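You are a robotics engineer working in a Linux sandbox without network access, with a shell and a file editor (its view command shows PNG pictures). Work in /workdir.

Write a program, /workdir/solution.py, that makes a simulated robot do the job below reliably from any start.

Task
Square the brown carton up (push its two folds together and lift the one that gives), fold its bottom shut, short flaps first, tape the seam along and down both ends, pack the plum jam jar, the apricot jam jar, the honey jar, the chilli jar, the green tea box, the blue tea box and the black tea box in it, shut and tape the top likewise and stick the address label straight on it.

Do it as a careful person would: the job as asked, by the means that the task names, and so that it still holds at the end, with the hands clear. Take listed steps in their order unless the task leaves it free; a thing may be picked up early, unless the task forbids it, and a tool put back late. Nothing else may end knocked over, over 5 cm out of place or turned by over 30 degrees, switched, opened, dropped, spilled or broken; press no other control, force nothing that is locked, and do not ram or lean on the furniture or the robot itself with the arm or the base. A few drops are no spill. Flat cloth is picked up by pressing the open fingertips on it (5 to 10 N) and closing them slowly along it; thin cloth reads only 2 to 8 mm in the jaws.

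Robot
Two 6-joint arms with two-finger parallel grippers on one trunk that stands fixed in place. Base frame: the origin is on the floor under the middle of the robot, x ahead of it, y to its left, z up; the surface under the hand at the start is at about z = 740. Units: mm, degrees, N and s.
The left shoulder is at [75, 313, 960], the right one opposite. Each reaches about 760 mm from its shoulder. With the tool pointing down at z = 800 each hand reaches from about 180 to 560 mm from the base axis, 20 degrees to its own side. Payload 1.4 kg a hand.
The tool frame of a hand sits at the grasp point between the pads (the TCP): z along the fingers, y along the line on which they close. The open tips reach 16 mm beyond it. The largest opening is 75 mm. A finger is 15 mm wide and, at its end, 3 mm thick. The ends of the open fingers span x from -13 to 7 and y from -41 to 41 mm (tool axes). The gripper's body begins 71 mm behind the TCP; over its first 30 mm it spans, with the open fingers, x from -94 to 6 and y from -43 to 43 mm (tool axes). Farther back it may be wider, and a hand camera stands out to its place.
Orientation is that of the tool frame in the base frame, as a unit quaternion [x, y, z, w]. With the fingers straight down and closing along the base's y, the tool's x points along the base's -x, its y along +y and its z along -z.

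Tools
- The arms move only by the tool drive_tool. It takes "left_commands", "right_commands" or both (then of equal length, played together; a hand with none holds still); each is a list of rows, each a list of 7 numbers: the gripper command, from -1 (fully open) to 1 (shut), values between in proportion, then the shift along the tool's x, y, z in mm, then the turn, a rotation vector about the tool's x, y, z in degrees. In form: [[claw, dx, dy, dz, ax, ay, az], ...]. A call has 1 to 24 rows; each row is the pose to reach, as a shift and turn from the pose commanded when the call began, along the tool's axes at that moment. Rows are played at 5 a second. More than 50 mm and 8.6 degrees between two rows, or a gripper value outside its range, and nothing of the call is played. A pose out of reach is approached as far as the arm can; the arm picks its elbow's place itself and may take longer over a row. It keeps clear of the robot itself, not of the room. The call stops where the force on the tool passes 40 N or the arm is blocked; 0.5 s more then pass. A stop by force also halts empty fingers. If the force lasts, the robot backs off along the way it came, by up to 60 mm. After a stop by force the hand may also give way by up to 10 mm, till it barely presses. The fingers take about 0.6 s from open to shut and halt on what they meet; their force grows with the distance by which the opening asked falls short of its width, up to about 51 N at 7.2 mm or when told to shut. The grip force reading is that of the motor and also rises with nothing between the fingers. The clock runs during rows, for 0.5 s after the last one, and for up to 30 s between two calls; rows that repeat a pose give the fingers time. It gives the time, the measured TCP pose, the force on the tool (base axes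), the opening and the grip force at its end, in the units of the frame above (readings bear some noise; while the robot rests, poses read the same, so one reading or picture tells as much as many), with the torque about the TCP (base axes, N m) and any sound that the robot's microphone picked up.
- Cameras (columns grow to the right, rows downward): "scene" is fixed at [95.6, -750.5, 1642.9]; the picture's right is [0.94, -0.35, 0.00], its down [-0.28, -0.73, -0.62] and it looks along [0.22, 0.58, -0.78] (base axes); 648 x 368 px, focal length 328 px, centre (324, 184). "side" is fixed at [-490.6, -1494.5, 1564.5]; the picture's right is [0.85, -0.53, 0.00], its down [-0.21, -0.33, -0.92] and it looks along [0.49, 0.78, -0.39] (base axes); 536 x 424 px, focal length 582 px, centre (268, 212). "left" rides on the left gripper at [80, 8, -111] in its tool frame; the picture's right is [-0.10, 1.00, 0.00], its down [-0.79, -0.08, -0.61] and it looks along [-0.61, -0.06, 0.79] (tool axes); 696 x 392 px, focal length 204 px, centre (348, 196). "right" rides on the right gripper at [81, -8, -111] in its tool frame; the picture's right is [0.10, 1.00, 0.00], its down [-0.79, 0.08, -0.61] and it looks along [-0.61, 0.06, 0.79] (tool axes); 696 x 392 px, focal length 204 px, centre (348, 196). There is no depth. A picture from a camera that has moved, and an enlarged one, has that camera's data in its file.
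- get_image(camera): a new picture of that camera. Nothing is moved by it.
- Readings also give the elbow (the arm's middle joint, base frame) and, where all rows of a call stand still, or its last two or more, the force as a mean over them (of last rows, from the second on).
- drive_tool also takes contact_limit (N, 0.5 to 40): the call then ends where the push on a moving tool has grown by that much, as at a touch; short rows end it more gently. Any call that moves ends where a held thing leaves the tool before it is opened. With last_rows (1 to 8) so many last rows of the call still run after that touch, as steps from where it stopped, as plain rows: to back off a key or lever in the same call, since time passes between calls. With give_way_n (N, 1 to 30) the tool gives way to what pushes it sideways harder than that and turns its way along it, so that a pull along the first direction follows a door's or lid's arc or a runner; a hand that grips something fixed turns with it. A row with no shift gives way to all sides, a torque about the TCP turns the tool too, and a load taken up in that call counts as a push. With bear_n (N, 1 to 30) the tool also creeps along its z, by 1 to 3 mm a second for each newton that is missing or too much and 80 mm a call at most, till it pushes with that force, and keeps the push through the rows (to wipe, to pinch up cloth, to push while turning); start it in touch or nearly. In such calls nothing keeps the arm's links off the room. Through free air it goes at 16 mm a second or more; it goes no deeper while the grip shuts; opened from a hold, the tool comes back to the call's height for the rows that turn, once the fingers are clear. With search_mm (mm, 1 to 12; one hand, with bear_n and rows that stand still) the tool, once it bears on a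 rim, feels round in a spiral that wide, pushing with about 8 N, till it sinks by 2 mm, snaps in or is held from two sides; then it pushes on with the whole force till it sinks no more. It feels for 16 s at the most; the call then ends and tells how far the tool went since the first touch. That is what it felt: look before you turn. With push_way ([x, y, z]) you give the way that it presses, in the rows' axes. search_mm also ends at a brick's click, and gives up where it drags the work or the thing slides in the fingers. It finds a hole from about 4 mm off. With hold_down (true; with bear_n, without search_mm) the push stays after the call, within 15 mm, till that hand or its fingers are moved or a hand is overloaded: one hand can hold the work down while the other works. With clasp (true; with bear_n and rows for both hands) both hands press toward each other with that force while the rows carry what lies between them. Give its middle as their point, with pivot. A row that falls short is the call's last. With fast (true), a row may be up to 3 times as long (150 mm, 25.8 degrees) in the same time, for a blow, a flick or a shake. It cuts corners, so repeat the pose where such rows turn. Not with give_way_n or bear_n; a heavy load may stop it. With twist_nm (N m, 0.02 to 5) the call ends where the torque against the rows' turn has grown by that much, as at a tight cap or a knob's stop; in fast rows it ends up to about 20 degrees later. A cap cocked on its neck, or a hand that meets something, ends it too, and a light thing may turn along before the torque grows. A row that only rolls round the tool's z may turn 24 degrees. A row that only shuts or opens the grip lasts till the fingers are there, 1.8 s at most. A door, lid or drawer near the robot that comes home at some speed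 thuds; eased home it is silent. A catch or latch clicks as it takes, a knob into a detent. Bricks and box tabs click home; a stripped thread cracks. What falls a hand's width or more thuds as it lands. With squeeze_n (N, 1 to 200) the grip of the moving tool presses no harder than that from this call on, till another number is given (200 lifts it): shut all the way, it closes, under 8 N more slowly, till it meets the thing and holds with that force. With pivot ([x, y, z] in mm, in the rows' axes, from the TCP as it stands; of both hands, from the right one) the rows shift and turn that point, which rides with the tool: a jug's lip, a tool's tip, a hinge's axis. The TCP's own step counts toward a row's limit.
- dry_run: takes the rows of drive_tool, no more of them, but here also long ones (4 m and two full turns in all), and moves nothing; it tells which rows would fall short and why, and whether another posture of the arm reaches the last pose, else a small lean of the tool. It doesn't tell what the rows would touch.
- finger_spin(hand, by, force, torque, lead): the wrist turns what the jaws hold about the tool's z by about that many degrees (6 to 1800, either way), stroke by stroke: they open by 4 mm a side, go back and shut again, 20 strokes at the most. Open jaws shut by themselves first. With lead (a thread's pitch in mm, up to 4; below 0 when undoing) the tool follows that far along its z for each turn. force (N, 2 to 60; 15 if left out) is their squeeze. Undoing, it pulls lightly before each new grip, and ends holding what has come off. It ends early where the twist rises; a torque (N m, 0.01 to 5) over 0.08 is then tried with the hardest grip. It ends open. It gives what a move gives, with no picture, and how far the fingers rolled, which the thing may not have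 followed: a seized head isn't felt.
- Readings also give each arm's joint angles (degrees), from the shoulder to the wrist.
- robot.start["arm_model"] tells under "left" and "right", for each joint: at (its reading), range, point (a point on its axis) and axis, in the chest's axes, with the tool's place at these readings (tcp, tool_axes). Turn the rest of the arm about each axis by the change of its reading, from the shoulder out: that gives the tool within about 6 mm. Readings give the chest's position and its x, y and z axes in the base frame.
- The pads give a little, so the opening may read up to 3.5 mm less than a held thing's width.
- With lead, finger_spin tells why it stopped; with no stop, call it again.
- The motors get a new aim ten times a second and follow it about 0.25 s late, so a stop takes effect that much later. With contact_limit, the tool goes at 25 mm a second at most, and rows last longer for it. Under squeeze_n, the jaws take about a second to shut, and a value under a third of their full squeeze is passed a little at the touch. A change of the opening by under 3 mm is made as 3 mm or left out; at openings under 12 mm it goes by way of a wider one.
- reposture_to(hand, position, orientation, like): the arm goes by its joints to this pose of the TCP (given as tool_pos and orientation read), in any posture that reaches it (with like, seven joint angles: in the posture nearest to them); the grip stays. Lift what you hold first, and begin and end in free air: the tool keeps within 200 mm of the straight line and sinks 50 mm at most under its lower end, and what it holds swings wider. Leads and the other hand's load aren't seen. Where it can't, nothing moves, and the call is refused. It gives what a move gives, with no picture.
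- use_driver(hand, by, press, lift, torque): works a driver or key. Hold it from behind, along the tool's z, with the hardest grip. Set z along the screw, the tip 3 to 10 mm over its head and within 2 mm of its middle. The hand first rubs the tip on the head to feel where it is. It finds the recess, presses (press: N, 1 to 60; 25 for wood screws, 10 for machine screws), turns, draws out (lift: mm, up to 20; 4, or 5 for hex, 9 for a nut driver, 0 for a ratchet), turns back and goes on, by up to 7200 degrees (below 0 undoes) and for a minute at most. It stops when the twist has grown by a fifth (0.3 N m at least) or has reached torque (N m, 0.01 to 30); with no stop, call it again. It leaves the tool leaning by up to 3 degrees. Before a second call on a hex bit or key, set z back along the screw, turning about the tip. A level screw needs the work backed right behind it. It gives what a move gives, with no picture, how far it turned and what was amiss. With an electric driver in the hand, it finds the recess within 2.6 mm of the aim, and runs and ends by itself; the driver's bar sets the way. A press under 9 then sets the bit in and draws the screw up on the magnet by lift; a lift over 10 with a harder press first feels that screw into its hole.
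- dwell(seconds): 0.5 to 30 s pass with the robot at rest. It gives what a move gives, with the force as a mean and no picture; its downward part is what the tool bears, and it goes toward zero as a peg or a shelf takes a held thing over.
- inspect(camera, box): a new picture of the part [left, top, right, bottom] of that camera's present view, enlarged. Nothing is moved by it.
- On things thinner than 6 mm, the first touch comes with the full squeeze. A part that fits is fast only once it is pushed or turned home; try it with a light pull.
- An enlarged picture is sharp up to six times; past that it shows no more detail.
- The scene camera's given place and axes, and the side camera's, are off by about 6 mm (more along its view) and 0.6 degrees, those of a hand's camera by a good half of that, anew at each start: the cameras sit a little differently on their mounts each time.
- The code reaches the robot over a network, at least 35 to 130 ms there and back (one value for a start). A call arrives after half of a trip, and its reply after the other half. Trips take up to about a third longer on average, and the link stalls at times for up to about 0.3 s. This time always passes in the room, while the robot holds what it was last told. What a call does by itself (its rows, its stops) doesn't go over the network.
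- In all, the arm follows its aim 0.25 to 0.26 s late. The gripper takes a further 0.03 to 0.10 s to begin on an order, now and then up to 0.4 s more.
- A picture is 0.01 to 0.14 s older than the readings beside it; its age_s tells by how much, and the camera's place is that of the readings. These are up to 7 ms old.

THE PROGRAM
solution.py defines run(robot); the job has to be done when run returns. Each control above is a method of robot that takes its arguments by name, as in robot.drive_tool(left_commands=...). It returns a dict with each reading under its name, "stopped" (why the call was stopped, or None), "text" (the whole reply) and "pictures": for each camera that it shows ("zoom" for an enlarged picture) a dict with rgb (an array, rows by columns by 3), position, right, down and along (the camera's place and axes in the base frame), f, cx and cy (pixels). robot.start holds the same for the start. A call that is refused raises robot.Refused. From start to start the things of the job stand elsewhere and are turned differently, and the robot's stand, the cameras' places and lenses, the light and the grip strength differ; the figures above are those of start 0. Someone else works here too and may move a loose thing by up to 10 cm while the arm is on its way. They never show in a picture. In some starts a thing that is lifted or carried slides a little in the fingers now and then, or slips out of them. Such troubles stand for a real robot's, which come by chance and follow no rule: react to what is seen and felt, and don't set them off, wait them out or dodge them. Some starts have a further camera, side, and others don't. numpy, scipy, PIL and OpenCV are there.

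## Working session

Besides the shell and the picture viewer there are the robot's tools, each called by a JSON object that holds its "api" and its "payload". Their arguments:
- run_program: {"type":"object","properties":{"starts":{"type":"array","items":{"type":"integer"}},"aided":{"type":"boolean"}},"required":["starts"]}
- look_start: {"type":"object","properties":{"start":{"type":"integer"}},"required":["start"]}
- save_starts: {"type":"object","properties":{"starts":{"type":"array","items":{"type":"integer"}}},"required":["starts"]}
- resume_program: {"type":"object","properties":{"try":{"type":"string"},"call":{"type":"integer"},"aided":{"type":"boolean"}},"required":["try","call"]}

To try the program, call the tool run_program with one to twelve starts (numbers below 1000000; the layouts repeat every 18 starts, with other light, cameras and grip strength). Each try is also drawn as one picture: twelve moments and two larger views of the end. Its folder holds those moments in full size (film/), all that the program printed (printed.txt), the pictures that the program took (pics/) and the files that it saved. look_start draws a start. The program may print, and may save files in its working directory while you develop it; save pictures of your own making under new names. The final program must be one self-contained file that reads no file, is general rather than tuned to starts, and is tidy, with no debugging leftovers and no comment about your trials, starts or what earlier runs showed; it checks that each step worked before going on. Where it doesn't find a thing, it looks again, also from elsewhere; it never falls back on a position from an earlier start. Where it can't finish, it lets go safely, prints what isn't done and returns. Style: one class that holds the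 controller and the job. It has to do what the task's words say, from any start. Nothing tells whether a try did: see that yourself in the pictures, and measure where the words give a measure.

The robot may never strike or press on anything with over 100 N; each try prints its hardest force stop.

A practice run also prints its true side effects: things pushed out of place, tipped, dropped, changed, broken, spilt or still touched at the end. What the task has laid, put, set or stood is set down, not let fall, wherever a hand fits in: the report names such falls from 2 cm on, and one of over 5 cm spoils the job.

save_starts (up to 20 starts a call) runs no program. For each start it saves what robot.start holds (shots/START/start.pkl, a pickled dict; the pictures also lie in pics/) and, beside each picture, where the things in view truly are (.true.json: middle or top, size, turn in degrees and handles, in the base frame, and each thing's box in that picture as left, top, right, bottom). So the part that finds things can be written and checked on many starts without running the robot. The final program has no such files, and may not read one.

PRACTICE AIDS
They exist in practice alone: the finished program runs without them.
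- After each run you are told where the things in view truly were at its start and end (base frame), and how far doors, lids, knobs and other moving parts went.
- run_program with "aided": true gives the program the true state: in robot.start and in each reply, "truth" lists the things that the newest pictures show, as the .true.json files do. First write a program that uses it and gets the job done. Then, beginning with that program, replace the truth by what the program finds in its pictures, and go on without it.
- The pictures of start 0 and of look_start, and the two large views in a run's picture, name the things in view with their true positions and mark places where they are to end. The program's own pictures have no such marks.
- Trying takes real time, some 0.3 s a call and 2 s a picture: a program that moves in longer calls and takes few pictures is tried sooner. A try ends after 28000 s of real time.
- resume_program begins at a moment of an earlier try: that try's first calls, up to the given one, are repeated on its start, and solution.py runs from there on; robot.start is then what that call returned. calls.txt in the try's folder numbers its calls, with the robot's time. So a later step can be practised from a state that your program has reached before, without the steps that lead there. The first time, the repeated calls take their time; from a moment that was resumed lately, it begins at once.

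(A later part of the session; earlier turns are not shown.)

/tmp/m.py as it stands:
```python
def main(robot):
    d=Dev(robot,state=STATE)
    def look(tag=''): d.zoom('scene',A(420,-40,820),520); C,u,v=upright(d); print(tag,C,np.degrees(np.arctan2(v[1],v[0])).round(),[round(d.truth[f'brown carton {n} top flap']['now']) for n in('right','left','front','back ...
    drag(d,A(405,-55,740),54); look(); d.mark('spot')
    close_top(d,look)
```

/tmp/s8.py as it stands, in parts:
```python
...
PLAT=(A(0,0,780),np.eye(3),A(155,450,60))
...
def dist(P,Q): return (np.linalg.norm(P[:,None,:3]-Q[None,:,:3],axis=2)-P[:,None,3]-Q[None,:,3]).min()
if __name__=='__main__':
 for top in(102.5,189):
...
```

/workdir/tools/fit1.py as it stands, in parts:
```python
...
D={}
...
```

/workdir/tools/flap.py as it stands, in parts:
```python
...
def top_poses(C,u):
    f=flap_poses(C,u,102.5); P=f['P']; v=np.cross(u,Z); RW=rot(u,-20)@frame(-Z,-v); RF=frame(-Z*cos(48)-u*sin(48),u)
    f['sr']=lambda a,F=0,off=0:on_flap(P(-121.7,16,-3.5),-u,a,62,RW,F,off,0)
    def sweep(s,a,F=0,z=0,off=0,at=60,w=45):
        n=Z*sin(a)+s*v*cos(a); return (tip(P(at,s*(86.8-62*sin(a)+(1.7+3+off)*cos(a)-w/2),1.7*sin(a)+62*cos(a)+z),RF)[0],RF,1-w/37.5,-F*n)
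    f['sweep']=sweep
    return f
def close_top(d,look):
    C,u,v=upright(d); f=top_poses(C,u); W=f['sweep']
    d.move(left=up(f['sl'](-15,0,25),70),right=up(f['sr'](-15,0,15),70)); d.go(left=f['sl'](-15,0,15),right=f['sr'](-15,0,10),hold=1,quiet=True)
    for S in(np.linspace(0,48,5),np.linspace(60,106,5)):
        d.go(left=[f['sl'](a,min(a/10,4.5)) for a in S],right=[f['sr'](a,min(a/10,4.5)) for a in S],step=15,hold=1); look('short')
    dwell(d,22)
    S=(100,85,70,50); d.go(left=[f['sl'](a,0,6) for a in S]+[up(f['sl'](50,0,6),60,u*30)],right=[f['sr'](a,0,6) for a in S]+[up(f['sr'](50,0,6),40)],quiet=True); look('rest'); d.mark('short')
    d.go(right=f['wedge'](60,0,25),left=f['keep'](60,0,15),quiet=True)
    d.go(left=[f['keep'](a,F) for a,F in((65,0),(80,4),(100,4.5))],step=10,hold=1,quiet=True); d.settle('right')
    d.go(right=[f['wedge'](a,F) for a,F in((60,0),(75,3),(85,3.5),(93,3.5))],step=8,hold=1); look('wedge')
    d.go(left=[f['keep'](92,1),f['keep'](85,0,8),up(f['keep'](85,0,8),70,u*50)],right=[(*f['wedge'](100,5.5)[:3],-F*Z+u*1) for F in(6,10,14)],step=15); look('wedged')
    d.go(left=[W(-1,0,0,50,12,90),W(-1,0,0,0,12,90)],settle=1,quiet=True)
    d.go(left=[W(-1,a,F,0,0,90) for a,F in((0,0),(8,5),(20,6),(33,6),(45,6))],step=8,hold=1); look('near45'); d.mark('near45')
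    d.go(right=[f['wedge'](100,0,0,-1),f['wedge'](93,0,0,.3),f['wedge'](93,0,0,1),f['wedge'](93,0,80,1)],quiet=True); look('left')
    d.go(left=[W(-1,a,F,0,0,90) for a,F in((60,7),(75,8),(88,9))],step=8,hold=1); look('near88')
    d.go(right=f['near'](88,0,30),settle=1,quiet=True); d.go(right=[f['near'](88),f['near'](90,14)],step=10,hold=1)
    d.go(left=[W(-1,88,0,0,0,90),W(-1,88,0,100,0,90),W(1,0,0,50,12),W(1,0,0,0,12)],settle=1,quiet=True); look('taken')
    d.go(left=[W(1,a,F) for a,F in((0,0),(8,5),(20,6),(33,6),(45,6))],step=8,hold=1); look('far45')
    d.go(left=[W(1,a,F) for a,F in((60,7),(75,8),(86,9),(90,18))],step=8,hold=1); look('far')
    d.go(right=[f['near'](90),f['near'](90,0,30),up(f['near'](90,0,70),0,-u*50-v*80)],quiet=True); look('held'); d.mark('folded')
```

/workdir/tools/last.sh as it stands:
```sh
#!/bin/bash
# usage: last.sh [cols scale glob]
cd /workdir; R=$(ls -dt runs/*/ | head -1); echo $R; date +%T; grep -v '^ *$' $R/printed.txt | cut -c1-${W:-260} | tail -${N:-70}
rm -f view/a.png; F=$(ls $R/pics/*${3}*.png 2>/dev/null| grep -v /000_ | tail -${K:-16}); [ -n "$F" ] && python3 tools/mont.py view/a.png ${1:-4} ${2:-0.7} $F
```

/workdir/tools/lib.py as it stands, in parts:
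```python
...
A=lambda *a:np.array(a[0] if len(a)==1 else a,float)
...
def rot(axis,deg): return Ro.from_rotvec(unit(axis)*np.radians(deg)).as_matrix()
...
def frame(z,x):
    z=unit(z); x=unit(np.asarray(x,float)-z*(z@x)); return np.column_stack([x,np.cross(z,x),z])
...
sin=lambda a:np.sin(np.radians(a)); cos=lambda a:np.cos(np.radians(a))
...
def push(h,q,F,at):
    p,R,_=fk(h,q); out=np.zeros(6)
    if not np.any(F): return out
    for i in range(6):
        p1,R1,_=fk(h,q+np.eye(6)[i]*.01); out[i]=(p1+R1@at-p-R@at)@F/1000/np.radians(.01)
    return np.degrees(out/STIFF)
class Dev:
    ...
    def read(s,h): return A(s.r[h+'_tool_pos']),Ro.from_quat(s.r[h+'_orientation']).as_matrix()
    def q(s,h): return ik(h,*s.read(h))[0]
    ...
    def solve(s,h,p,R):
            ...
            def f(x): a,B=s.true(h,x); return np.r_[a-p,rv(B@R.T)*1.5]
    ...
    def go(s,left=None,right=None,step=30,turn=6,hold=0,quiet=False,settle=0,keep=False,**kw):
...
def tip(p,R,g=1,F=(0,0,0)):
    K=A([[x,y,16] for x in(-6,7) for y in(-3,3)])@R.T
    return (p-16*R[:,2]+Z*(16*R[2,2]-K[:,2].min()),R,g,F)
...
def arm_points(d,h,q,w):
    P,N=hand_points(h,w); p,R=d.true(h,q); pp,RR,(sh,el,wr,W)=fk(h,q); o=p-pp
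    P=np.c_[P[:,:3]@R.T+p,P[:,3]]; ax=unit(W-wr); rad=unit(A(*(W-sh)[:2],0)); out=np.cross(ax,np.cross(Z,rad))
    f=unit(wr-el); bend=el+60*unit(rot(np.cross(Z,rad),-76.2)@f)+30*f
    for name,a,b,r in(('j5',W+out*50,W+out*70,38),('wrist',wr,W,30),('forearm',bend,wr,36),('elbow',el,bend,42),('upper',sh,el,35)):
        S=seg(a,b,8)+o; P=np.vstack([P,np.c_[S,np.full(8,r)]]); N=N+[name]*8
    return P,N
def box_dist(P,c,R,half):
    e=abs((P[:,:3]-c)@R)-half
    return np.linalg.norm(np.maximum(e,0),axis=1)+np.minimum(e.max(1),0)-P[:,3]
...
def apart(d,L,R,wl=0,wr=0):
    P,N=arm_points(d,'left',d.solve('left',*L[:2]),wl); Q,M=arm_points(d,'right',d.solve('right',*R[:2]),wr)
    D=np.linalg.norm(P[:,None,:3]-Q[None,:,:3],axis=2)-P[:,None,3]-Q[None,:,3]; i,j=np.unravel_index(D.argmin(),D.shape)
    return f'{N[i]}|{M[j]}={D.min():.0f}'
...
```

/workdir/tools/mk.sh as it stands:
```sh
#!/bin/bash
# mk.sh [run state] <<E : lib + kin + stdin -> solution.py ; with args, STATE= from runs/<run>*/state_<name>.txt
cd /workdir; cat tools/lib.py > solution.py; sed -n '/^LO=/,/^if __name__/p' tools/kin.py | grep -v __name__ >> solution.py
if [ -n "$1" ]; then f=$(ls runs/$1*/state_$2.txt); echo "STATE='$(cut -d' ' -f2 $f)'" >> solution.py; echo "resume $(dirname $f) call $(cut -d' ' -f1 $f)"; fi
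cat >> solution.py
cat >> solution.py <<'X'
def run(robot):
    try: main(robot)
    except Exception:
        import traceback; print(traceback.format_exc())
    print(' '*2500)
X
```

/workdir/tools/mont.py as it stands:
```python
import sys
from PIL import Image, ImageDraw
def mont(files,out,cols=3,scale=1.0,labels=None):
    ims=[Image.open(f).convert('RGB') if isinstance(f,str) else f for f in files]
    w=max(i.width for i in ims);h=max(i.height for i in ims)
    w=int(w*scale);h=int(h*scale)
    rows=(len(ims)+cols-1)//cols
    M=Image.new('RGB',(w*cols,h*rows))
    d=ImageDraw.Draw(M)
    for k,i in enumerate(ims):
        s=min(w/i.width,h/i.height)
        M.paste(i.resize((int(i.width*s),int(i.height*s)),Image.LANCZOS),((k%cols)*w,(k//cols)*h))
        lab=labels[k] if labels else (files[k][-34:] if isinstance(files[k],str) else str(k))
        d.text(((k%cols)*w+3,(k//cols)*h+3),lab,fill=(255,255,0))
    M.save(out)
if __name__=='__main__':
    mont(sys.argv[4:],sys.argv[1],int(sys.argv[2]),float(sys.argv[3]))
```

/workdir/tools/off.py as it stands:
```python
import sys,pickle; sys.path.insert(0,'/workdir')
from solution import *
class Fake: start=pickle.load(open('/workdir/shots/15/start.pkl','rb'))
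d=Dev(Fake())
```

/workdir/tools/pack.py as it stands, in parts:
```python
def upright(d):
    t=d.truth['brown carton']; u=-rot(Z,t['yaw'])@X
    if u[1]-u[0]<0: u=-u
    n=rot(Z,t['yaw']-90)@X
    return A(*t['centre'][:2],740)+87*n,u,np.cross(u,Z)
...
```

{"api": "resume_program", "payload": {"try": "runs/050_start15", "call": 342, "aided": true}}

```text
start 15: the program ran to its end; ended at 695 s after 34 calls; force stops 0; side effects: parcel front top is still touched; picture: runs/055_start15/film.png
truly, at the start (base frame, mm): brown carton middle [463.0, 70.0, 742.0], turned -90.0 degrees; plum jam jar middle [343.0, 237.0, 771.0], turned -158.0 degrees; brown carton inside top [418.0, 70.0, 828.0], turned -90.0 degrees; apricot jam jar middle [340.0, 377.0, 771.0], turned 73.0 degrees; honey jar middle [478.0, 342.0, 771.0], turned -95.0 degrees; chilli jar middle [429.0, 412.0, 771.0], turned 163.0 degrees; green tea box middle [541.0, 331.0, 774.0], turned 80.0 degrees; blue tea box middle [631.0, 294.0, 774.0], turned 121.0 degrees; black tea box middle [644.0, 83.0, 774.0], turned -38.0 degrees; address label middle [513.0, -455.0, 815.0], turned -90.0 degrees; brown carton back bottom flap middle [369.0, -100.0, 752.0], turned to 0.0 degrees (shut 90.0, open 0.0); brown carton front bottom flap middle [369.0, 70.0, 742.0], turned to 0.0 degrees (shut 90.0, open 0.0); brown carton right bottom flap middle [373.0, -135.0, 745.0], turned to -0.0 degrees (shut 90.0, open 0.0); brown carton left bottom flap middle [373.0, 105.0, 749.0], turned to 0.0 degrees (shut 90.0, open 0.0); brown carton back wall middle [463.0, -100.0, 752.0], turned to 178.0 degrees (shut 90.0, open 0.0); brown carton right wall middle [463.0, -135.0, 745.0],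 turned to 2.0 degrees (shut 90.0, open 0.0)
truly, at the end (base frame, mm): brown carton middle [362.0, -101.0, 792.0], turned 141.0 degrees; plum jam jar middle [492.0, -30.0, 778.0], turned 13.0 degrees; brown carton inside top [417.0, -34.0, 748.0], turned 141.0 degrees; apricot jam jar middle [426.0, -107.0, 778.0], turned 93.0 degrees; honey jar middle [405.0, 43.0, 778.0], turned 147.0 degrees; chilli jar middle [350.0, 22.0, 778.0], turned 44.0 degrees; green tea box middle [448.0, 4.0, 777.0], turned -130.0 degrees; blue tea box middle [383.0, -74.0, 777.0], turned -130.0 degrees; black tea box middle [644.0, 83.0, 774.0], turned -38.0 degrees; address label middle [513.0, -455.0, 815.0], turned -90.0 degrees; brown carton right top flap middle [354.0, 18.0, 847.0], turned to 80.1 degrees (shut 90.0, open 0.0); brown carton front top flap middle [372.0, -89.0, 883.0], turned to 21.1 degrees (shut 90.0, open 0.0); brown carton back top flap middle [468.0, 35.0, 886.0], turned to 1.3 degrees (shut 90.0, open 0.0); brown carton right wall middle [321.0, 44.0, 792.0], turned to 88.7 degrees (shut 90.0, open 0.0); brown carton left top flap middle [476.0, -83.0, 842.0], turned to 86.2 degrees (shut 90.0, open 0.0); brown carton right bottom flap middle [355.0, 18.0, 745.0], turned to 89.7 degrees (shut 90.0, open 0.0)
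truly, parts that move: brown carton back bottom flap turns from 90 (shut) to 0 (open) degrees: 0 at the start, 0 to 90 on the way, 90 at the end; brown carton front bottom flap turns from 90 (shut) to 0 (open) degrees: 0 at the start, 0 to 90 on the way, 90 at the end; brown carton right bottom flap turns from 90 (shut) to 0 (open) degrees: -0 at the start, -0 to 89.7 on the way, 89.7 at the end; brown carton left bottom flap turns from 90 (shut) to 0 (open) degrees: 0 at the start, 0 to 89.7 on the way, 89.7 at the end; brown carton back wall turns from 90 (shut) to 0 (open) degrees: 178 at the start, 91.3 to 178 on the way, 91.3 at the end; brown carton right wall turns from 90 (shut) to 0 (open) degrees: 2 at the start, 2 to 88.7 on the way, 88.7 at the end; brown carton front top flap turns from 90 (shut) to 0 (open) degrees: 0.8 at the start, 0.8 to 26.8 on the way, 21.1 at the end; brown carton left top flap turns from 90 (shut) to 0 (open) degrees: 1 at the start, 1 to 109.4 on the way, 86.2 at the end
```

```bash
cd /workdir; W=100 K=12 tools/last.sh 4 .5
```

```text
runs/055_start15/
12:51:59
[349] go t=634 l p=[434.7  41.2 916.2] e=[2.8 8.2 1.2] r=[ 1.8 -0.5  0.7] F=[-1.9  5.6  0.6] w=3.1 q
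 [411.1 -40.6 740. ] 54.0 [1, 1, 1, 1]
!! out of reach right [ 544.5 -124.5  978.7] [ 19.  56.  22.  82.  79. -37.] [-2. -1. -1.  2. -6. -1
[356] go t=647 l p=[327.3  24.4 882.5] e=[-12.   12.9 -10.4] r=[3.2 2.4 0.5] F=[-5.5  3.6  3.7] w=69
[356] go t=647 r p=[487.3 -84.3 900. ] e=[ 5.8 -5.5  0.4] r=[-1.4 -1.2 -0.4] F=[ 6.6 -1.5  3.7] w=0.
short [411.1 -40.6 740. ] 54.0 [45, 34, 1, 1]
[358] go t=649 l p=[348.5   2.6 837.9] e=[-4.2  0.8 -4. ] r=[ 0.5  0.8 -0.7] F=[ 0.4 -1.3  4.6] w=69
[358] go t=649 r p=[470.7 -74.9 842.9] e=[ 4.3 -7.1  1.2] r=[-1.6 -1.  -0.7] F=[-0.1 -0.4  5.1] w=0.
short [411.1 -40.6 740. ] 54.0 [109, 105, 1, 1]
rest [411.1 -39.6 740. ] 54.0 [66, 65, 1, 1]
[366] go t=681 r p=[420.1 -38.9 851.4] e=[ 3.7 -7.5 -2.8] r=[-1.4 -0.7 -0.8] F=[ 0.5 -0.3  2.3] w=74
wedge [411.1 -39.6 740. ] 54.0 [109, 94, 1, 1]
[368] go t=684 l p=[306.5  30.9 942.9] e=[ 1.2 -5.4  5.2] r=[-1.2 -0.7 -0.1] F=[ 1.   0.8 -1.7] w=49
[368] go t=684 r p=[415.6 -40.2 829.8] e=[ -1.6  -8.2 -14.9] r=[-2.3  0.6 -0.3] F=[ 3.   1.1 11.5] w
wedged [411.1 -40.6 740. ] 54.0 [93, 109, 1, 1]
[372] go t=690 l p=[309.7  -8.9 910.1] e=[-5.1 -9.   6.7] r=[-2.1  0.5 -1.1] F=[-4.8 -5.1  5.7] w=44
near45 [411.1 -38.6 740. ] 54.0 [92, 109, 27, 1]
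left [416.8 -33.4 740. ] 51.0 [81, 86, 23, 1]
  ## 376 left hand out of reach, approached as far as the arm can: row 8 (row 8: the arm would meet 
[376] REACH t=695 l p=[309.9 -15.3 878.1] e=[-17.3 -32.5  15.8] r=[-7.   2.1 -5. ] F=[-5.1 -4.8 10.5
[376] REACH t=695 r p=[416.9 -32.4 934.1] e=[ 0.5 -1.1 -0.1] r=[-0.7 -0.7 -0.6] F=[ 0.6 -0.1 -0.8] w
Traceback (most recent call last):
  File "solution.py", line 390, in run
    try: main(robot)
         ~~~~^^^^^^^
  File "solution.py", line 388, in main
    close_top(d,look)
    ~~~~~~~~~^^^^^^^^
  File "solution.py", line 313, in close_top
    d.go(left=[W(-1,a,F,0,0,90) for a,F in((60,7),(75,8),(88,9))],step=8,hold=1); look('near88')
    ~~~~^^^^^^^^^^^^^^^^^^^^^^^^^^^^^^^^^^^^^^^^^^^^^^^^^^^^^^^^^^^^^^^^^^^^^^^^
  File "solution.py", line 97, in go
    r=s.send(rows,**kw)
  File "solution.py", line 79, in send
    if 'out of reach' in r['text'] or 'would meet' in r['text']: s.show('REACH'); raise RuntimeError
                                                                                  ^^^^^^^^^^^^^^^^^^
RuntimeError: reach
```

View /workdir/view/a.png

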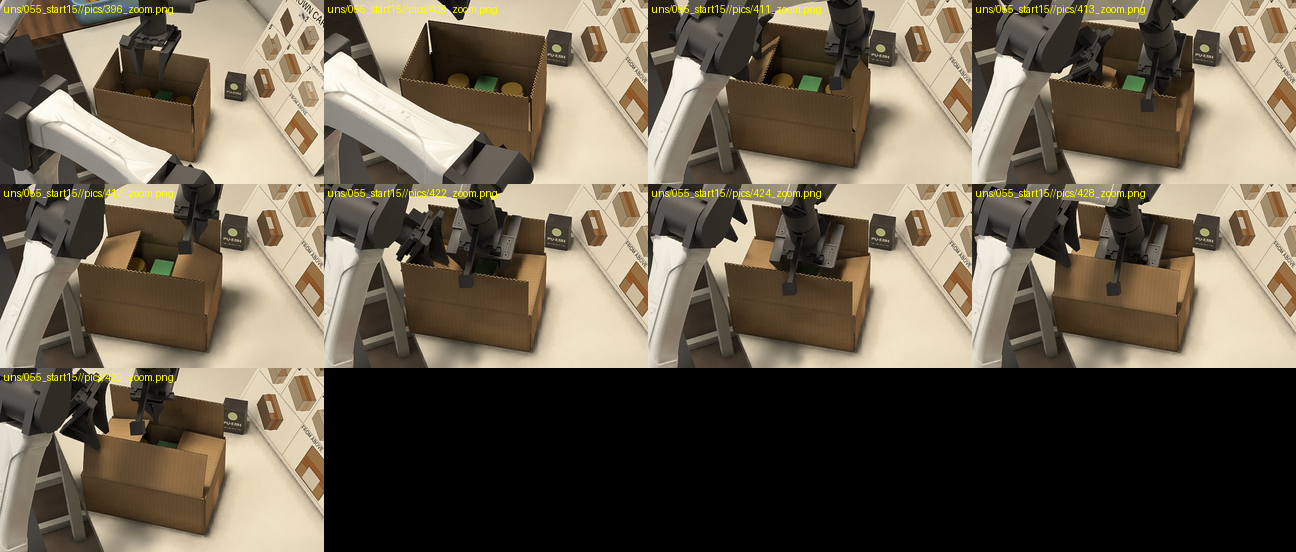

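```bash
cd /workdir; grep '##' runs/055*/printed.txt; cat > /tmp/s9.py <<'E'
exec(open('/tmp/s8.py').read().split("if __name__")[0])
C=A(411.1,-40.6,740);u=rot(Z,54)@Y;v=np.cross(u,Z); f=top_poses(C,u)
def rep(h,q):
    P,N=arm_points(d,h,q,45); D=box_dist(P,*PLAT); k=[i for i,n in enumerate(N) if n not in('upper','elbow')]; i=k[D[k].argmin()]
    U=P[[n=='upper' for n in N]]; Hd=P[[n not in('upper','elbow','forearm') for n in N]]
    print(q.round(),N[i],P[i].round(),D[i].round(),'hand-upper',dist(U,Hd).round(),'cam',P[N.index('camera')].round())
for a,F in((60,7),(75,8),(88,9)):
    w=f['sweep'](-1,a,F,0,0,90); q=d.solve('left',*w[:2]); rep('left',q); rep('left',q+push('left',q,w[3],A(0,0,16)))
rep('right',A(34,-15,163,-20,101,40))
E
python3 /tmp/s9.py
```

```text
  ## 376 left hand out of reach, approached as far as the arm can: row 8 (row 8: the arm would meet the robot's body; short by 7.0 mm and 1.0 degrees)
[ 54.   0. 136.  -7. 103.  16.] camera [210. 100. 911.  16.] 74.0 hand-upper 150.0 cam [210. 100. 911.  16.]
[ 53.   2. 138.  -0. 106.  15.] camera [197. 130. 900.  16.] 57.0 hand-upper 145.0 cam [197. 130. 900.  16.]
[ 53.   2. 138. -11. 102.  15.] camera [214. 106. 896.  16.] 66.0 hand-upper 144.0 cam [214. 106. 896.  16.]
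[ 52.   4. 140.  -4. 104.  14.] camera [194. 138. 884.  16.] 43.0 hand-upper 138.0 cam [194. 138. 884.  16.]
[ 52.   4. 140. -15. 102.  14.] camera [216. 108. 882.  16.] 58.0 hand-upper 139.0 cam [216. 108. 882.  16.]
[ 52.   6. 142.  -7. 101.  14.] camera [190. 141. 869.  16.] 30.0 hand-upper 133.0 cam [190. 141. 869.  16.]
[ 34. -15. 163. -20. 101.  40.] camera [ 166. -142.  881.   16.] 27.0 hand-upper 64.0 cam [ 166. -142.  881.   16.]
```

```bash
cd /workdir
python3 - <<'E'
s=open('/workdir/tools/flap.py').read()
s=s.replace("RW=rot(u,-20)@frame(-Z,-v); RF=frame(-Z*cos(48)-u*sin(48),u)\n    f['sr']","RW=rot(u,-28)@frame(-Z,-v); RF=frame(-Z*cos(36)-u*sin(36),u)\n    f['sr']")
s=s.replace("(1.7+3+off)*cos(a)","(1.7+off)*cos(a)")
s=s.replace("-F*Z+u*1) for F in(6,10,14)]","-F*Z+u*1.5) for F in(6,9,11)]")
s=s.replace("((0,0),(8,5),(20,6),(33,6),(45,6))],step=8,hold=1); look('near45')","((0,0),(8,6),(20,8),(33,8),(45,8),(54,8))],step=8,hold=2); look('near45')")
s=s.replace("((60,7),(75,8),(88,9))","((62,9),(75,10),(88,11))").replace("((0,0),(8,5),(20,6),(33,6),(45,6))],step=8,hold=1); look('far45')","((0,0),(8,6),(20,7),(33,7),(45,7))],step=8,hold=1); look('far45')")
s=s.replace("""    d.go(right=f['wedge'](60,0,25),left=f['keep'](60,0,15),quiet=True)""","""def longs_top(d,look):
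    C,u,v=upright(d); f=top_poses(C,u); W=f['sweep']
    d.go(right=f['wedge'](60,0,25),left=f['keep'](60,0,15),quiet=True)""")
open('/workdir/tools/flap.py','w').write(s)
E
sed -i '/drag(d/d; s/close_top(d,look)/longs_top(d,look)/' /tmp/m.py; cat tools/flap.py tools/pack.py /tmp/m.py | tools/mk.sh 055 short
```

```text
resume runs/055_start15 call 362
```

{"api": "resume_program", "payload": {"try": "runs/055_start15", "call": 362, "aided": true}}

```text
start 15: the program ran to its end; ended at 685 s after 8 calls; force stops 0; side effects: parcel left top is still touched; parcel front top is still touched; parcel right top is still touched; picture: runs/056_start15/film.png
truly, at the start (base frame, mm): brown carton middle [463.0, 70.0, 742.0], turned -90.0 degrees; plum jam jar middle [343.0, 237.0, 771.0], turned -158.0 degrees; brown carton inside top [418.0, 70.0, 828.0], turned -90.0 degrees; apricot jam jar middle [340.0, 377.0, 771.0], turned 73.0 degrees; honey jar middle [478.0, 342.0, 771.0], turned -95.0 degrees; chilli jar middle [429.0, 412.0, 771.0], turned 163.0 degrees; green tea box middle [541.0, 331.0, 774.0], turned 80.0 degrees; blue tea box middle [631.0, 294.0, 774.0], turned 121.0 degrees; black tea box middle [644.0, 83.0, 774.0], turned -38.0 degrees; address label middle [513.0, -455.0, 815.0], turned -90.0 degrees; brown carton back bottom flap middle [369.0, -100.0, 752.0], turned to 0.0 degrees (shut 90.0, open 0.0); brown carton front bottom flap middle [369.0, 70.0, 742.0], turned to 0.0 degrees (shut 90.0, open 0.0); brown carton right bottom flap middle [373.0, -135.0, 745.0], turned to -0.0 degrees (shut 90.0, open 0.0); brown carton left bottom flap middle [373.0, 105.0, 749.0], turned to 0.0 degrees (shut 90.0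, open 0.0); brown carton back wall middle [463.0, -100.0, 752.0], turned to 178.0 degrees (shut 90.0, open 0.0); brown carton right wall middle [463.0, -135.0, 745.0], turned to 2.0 degrees (shut 90.0, open 0.0)
truly, at the end (base frame, mm): brown carton middle [360.0, -111.0, 792.0], turned 144.0 degrees; plum jam jar middle [485.0, -31.0, 778.0], turned 17.0 degrees; brown carton inside top [411.0, -40.0, 748.0], turned 144.0 degrees; apricot jam jar middle [424.0, -112.0, 778.0], turned 97.0 degrees; honey jar middle [394.0, 36.0, 778.0], turned 150.0 degrees; chilli jar middle [341.0, 12.0, 778.0], turned 47.0 degrees; green tea box middle [440.0, 0.0, 777.0], turned -126.0 degrees; blue tea box middle [379.0, -82.0, 777.0], turned -126.0 degrees; black tea box middle [644.0, 83.0, 774.0], turned -38.0 degrees; address label middle [513.0, -455.0, 815.0], turned -90.0 degrees; brown carton left top flap middle [474.0, -86.0, 826.0], turned to 108.2 degrees (shut 90.0, open 0.0); brown carton right top flap middle [345.0, 8.0, 835.0], turned to 95.0 degrees (shut 90.0, open 0.0); brown carton back wall middle [458.0, 33.0, 792.0], turned to 91.3 degrees (shut 90.0, open 0.0); brown carton back top flap middle [457.0, 32.0, 886.0], turned to 1.4 degrees (shut 90.0, open 0.0); brown carton back bottom flap middle [433.0, -2.0, 742.0], turned to 90.0 degrees (shut 90.0, open 0.0); brown carton front bottom flap middle [385.0, -75.0, 742.0], turned to 90.0 degrees (shut 90.0, open 0.0)
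truly, parts that move: brown carton back bottom flap turns from 90 (shut) to 0 (open) degrees: 0 at the start, 0 to 90 on the way, 90 at the end; brown carton front bottom flap turns from 90 (shut) to 0 (open) degrees: 0 at the start, 0 to 90 on the way, 90 at the end; brown carton right bottom flap turns from 90 (shut) to 0 (open) degrees: -0 at the start, -0 to 89.7 on the way, 89.7 at the end; brown carton left bottom flap turns from 90 (shut) to 0 (open) degrees: 0 at the start, 0 to 89.7 on the way, 89.7 at the end; brown carton back wall turns from 90 (shut) to 0 (open) degrees: 178 at the start, 91.3 to 178 on the way, 91.3 at the end; brown carton right wall turns from 90 (shut) to 0 (open) degrees: 2 at the start, 2 to 88.7 on the way, 88.7 at the end; brown carton front top flap turns from 90 (shut) to 0 (open) degrees: 0.8 at the start, 0.8 to 0.8 on the way, 0.8 at the end; brown carton left top flap turns from 90 (shut) to 0 (open) degrees: 1 at the start, 1 to 108.5 on the way, 108.2 at the end
```

```bash
cd /workdir; W=100 K=8 tools/last.sh 4 .5
```

```text
runs/056_start15/
12:55:54
[366] go t=681 r p=[420.  -37.  851.8] e=[ 3.6 -6.6 -2.4] r=[-1.3 -1.  -0.5] F=[ 1.3 -0.7  2.2] w=74
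wedge [411.1 -39.6 740. ] 54.0 [109, 93, 1, 1]
[368] go t=684 l p=[306.3  31.8 942.8] e=[ 1.  -5.4  5.1] r=[-1.2 -0.7 -0. ] F=[ 0.7  1.6 -0.5] w=49
[368] go t=684 r p=[415.7 -37.7 831.6] e=[ -1.6  -6.7 -13.1] r=[-2.   0.5 -0.1] F=[2.  0.4 7.9] w=74
wedged [411.1 -40.6 740. ] 54.0 [95, 108, 1, 1]
  ## 370 left hand out of reach, approached as far as the arm can: row 4 (row 4: the arm would meet 
[370] REACH t=685 l p=[290.2 -31.6 968.1] e=[ 5.3 12.7 46.6] r=[-3.7 -4.2 -0.1] F=[-0.5  2.6 -0.8] w
[370] REACH t=685 r p=[415.7 -37.8 831.5] e=[ -1.6  -6.8 -13.2] r=[-2.   0.5 -0.1] F=[3.  0.3 8.4] w
Traceback (most recent call last):
  File "solution.py", line 391, in run
    try: main(robot)
         ~~~~^^^^^^^
  File "solution.py", line 389, in main
    longs_top(d,look)
    ~~~~~~~~~^^^^^^^^
  File "solution.py", line 312, in longs_top
    d.go(left=[W(-1,0,0,50,12,90),W(-1,0,0,0,12,90)],settle=1,quiet=True)
    ~~~~^^^^^^^^^^^^^^^^^^^^^^^^^^^^^^^^^^^^^^^^^^^^^^^^^^^^^^^^^^^^^^^^^
  File "solution.py", line 97, in go
    r=s.send(rows,**kw)
  File "solution.py", line 79, in send
    if 'out of reach' in r['text'] or 'would meet' in r['text']: s.show('REACH'); raise RuntimeError
                                                                                  ^^^^^^^^^^^^^^^^^^
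RuntimeError: reach
```

View /workdir/view/a.png

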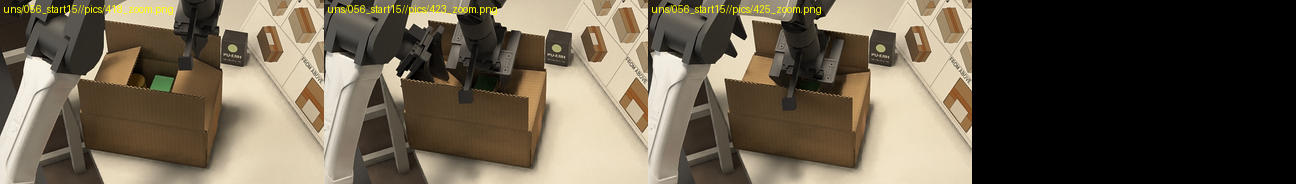

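```bash
cd /workdir; grep '##' runs/056*/printed.txt; cat > /tmp/s9.py <<'E'
exec(open('/tmp/s8.py').read().split("if __name__")[0])
C=A(411.1,-40.6,740);u=rot(Z,54)@Y;v=np.cross(u,Z); f=top_poses(C,u); P=f['P']
R=f['wedge'](100)
for le in(36,42,48,55):
  RF=frame(-Z*cos(le)-u*sin(le),u)
  def sweep(s,a,z=0,off=0,at=60,w=45): return (tip(P(at,s*(86.8-62*sin(a)+(1.7+off)*cos(a)-w/2),1.7*sin(a)+62*cos(a)+z),RF)[0],RF)
  for at in(90,100):
    print(le,at,[apart(d,sweep(-1,a,z,o,at),R,45,75) for a,z,o in((0,50,12),(0,0,12),(54,0,0))])
print(apart(d,f['keep'](100),f['wedge'](65),50,75),apart(d,f['keep'](65),f['wedge'](65,0,25),50,75))
E
python3 /tmp/s9.py
```

```text
  ## 370 left hand out of reach, approached as far as the arm can: row 4 (row 4: the arm would meet the other arm; short by 18.0 mm and 5.0 degrees)
36 90 ['j5|forearm=13', 'j5|forearm=19', 'finger|finger=23']
36 100 ['j5|forearm=23', 'j5|forearm=29', 'finger|finger=33']
42 90 ['finger|forearm=25', 'finger|wrist=40', 'tip|finger=26']
42 100 ['finger|forearm=34', 'tip|finger=48', 'tip|finger=36']
48 90 ['finger|forearm=35', 'tip|finger=43', 'tip|finger=27']
48 100 ['finger|forearm=44', 'tip|finger=49', 'tip|finger=37']
55 90 ['finger|forearm=48', 'tip|finger=43', 'tip|finger=27']
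55 100 ['finger|forearm=58', 'tip|finger=50', 'tip|finger=37']
finger|finger=34 finger|finger=42
```

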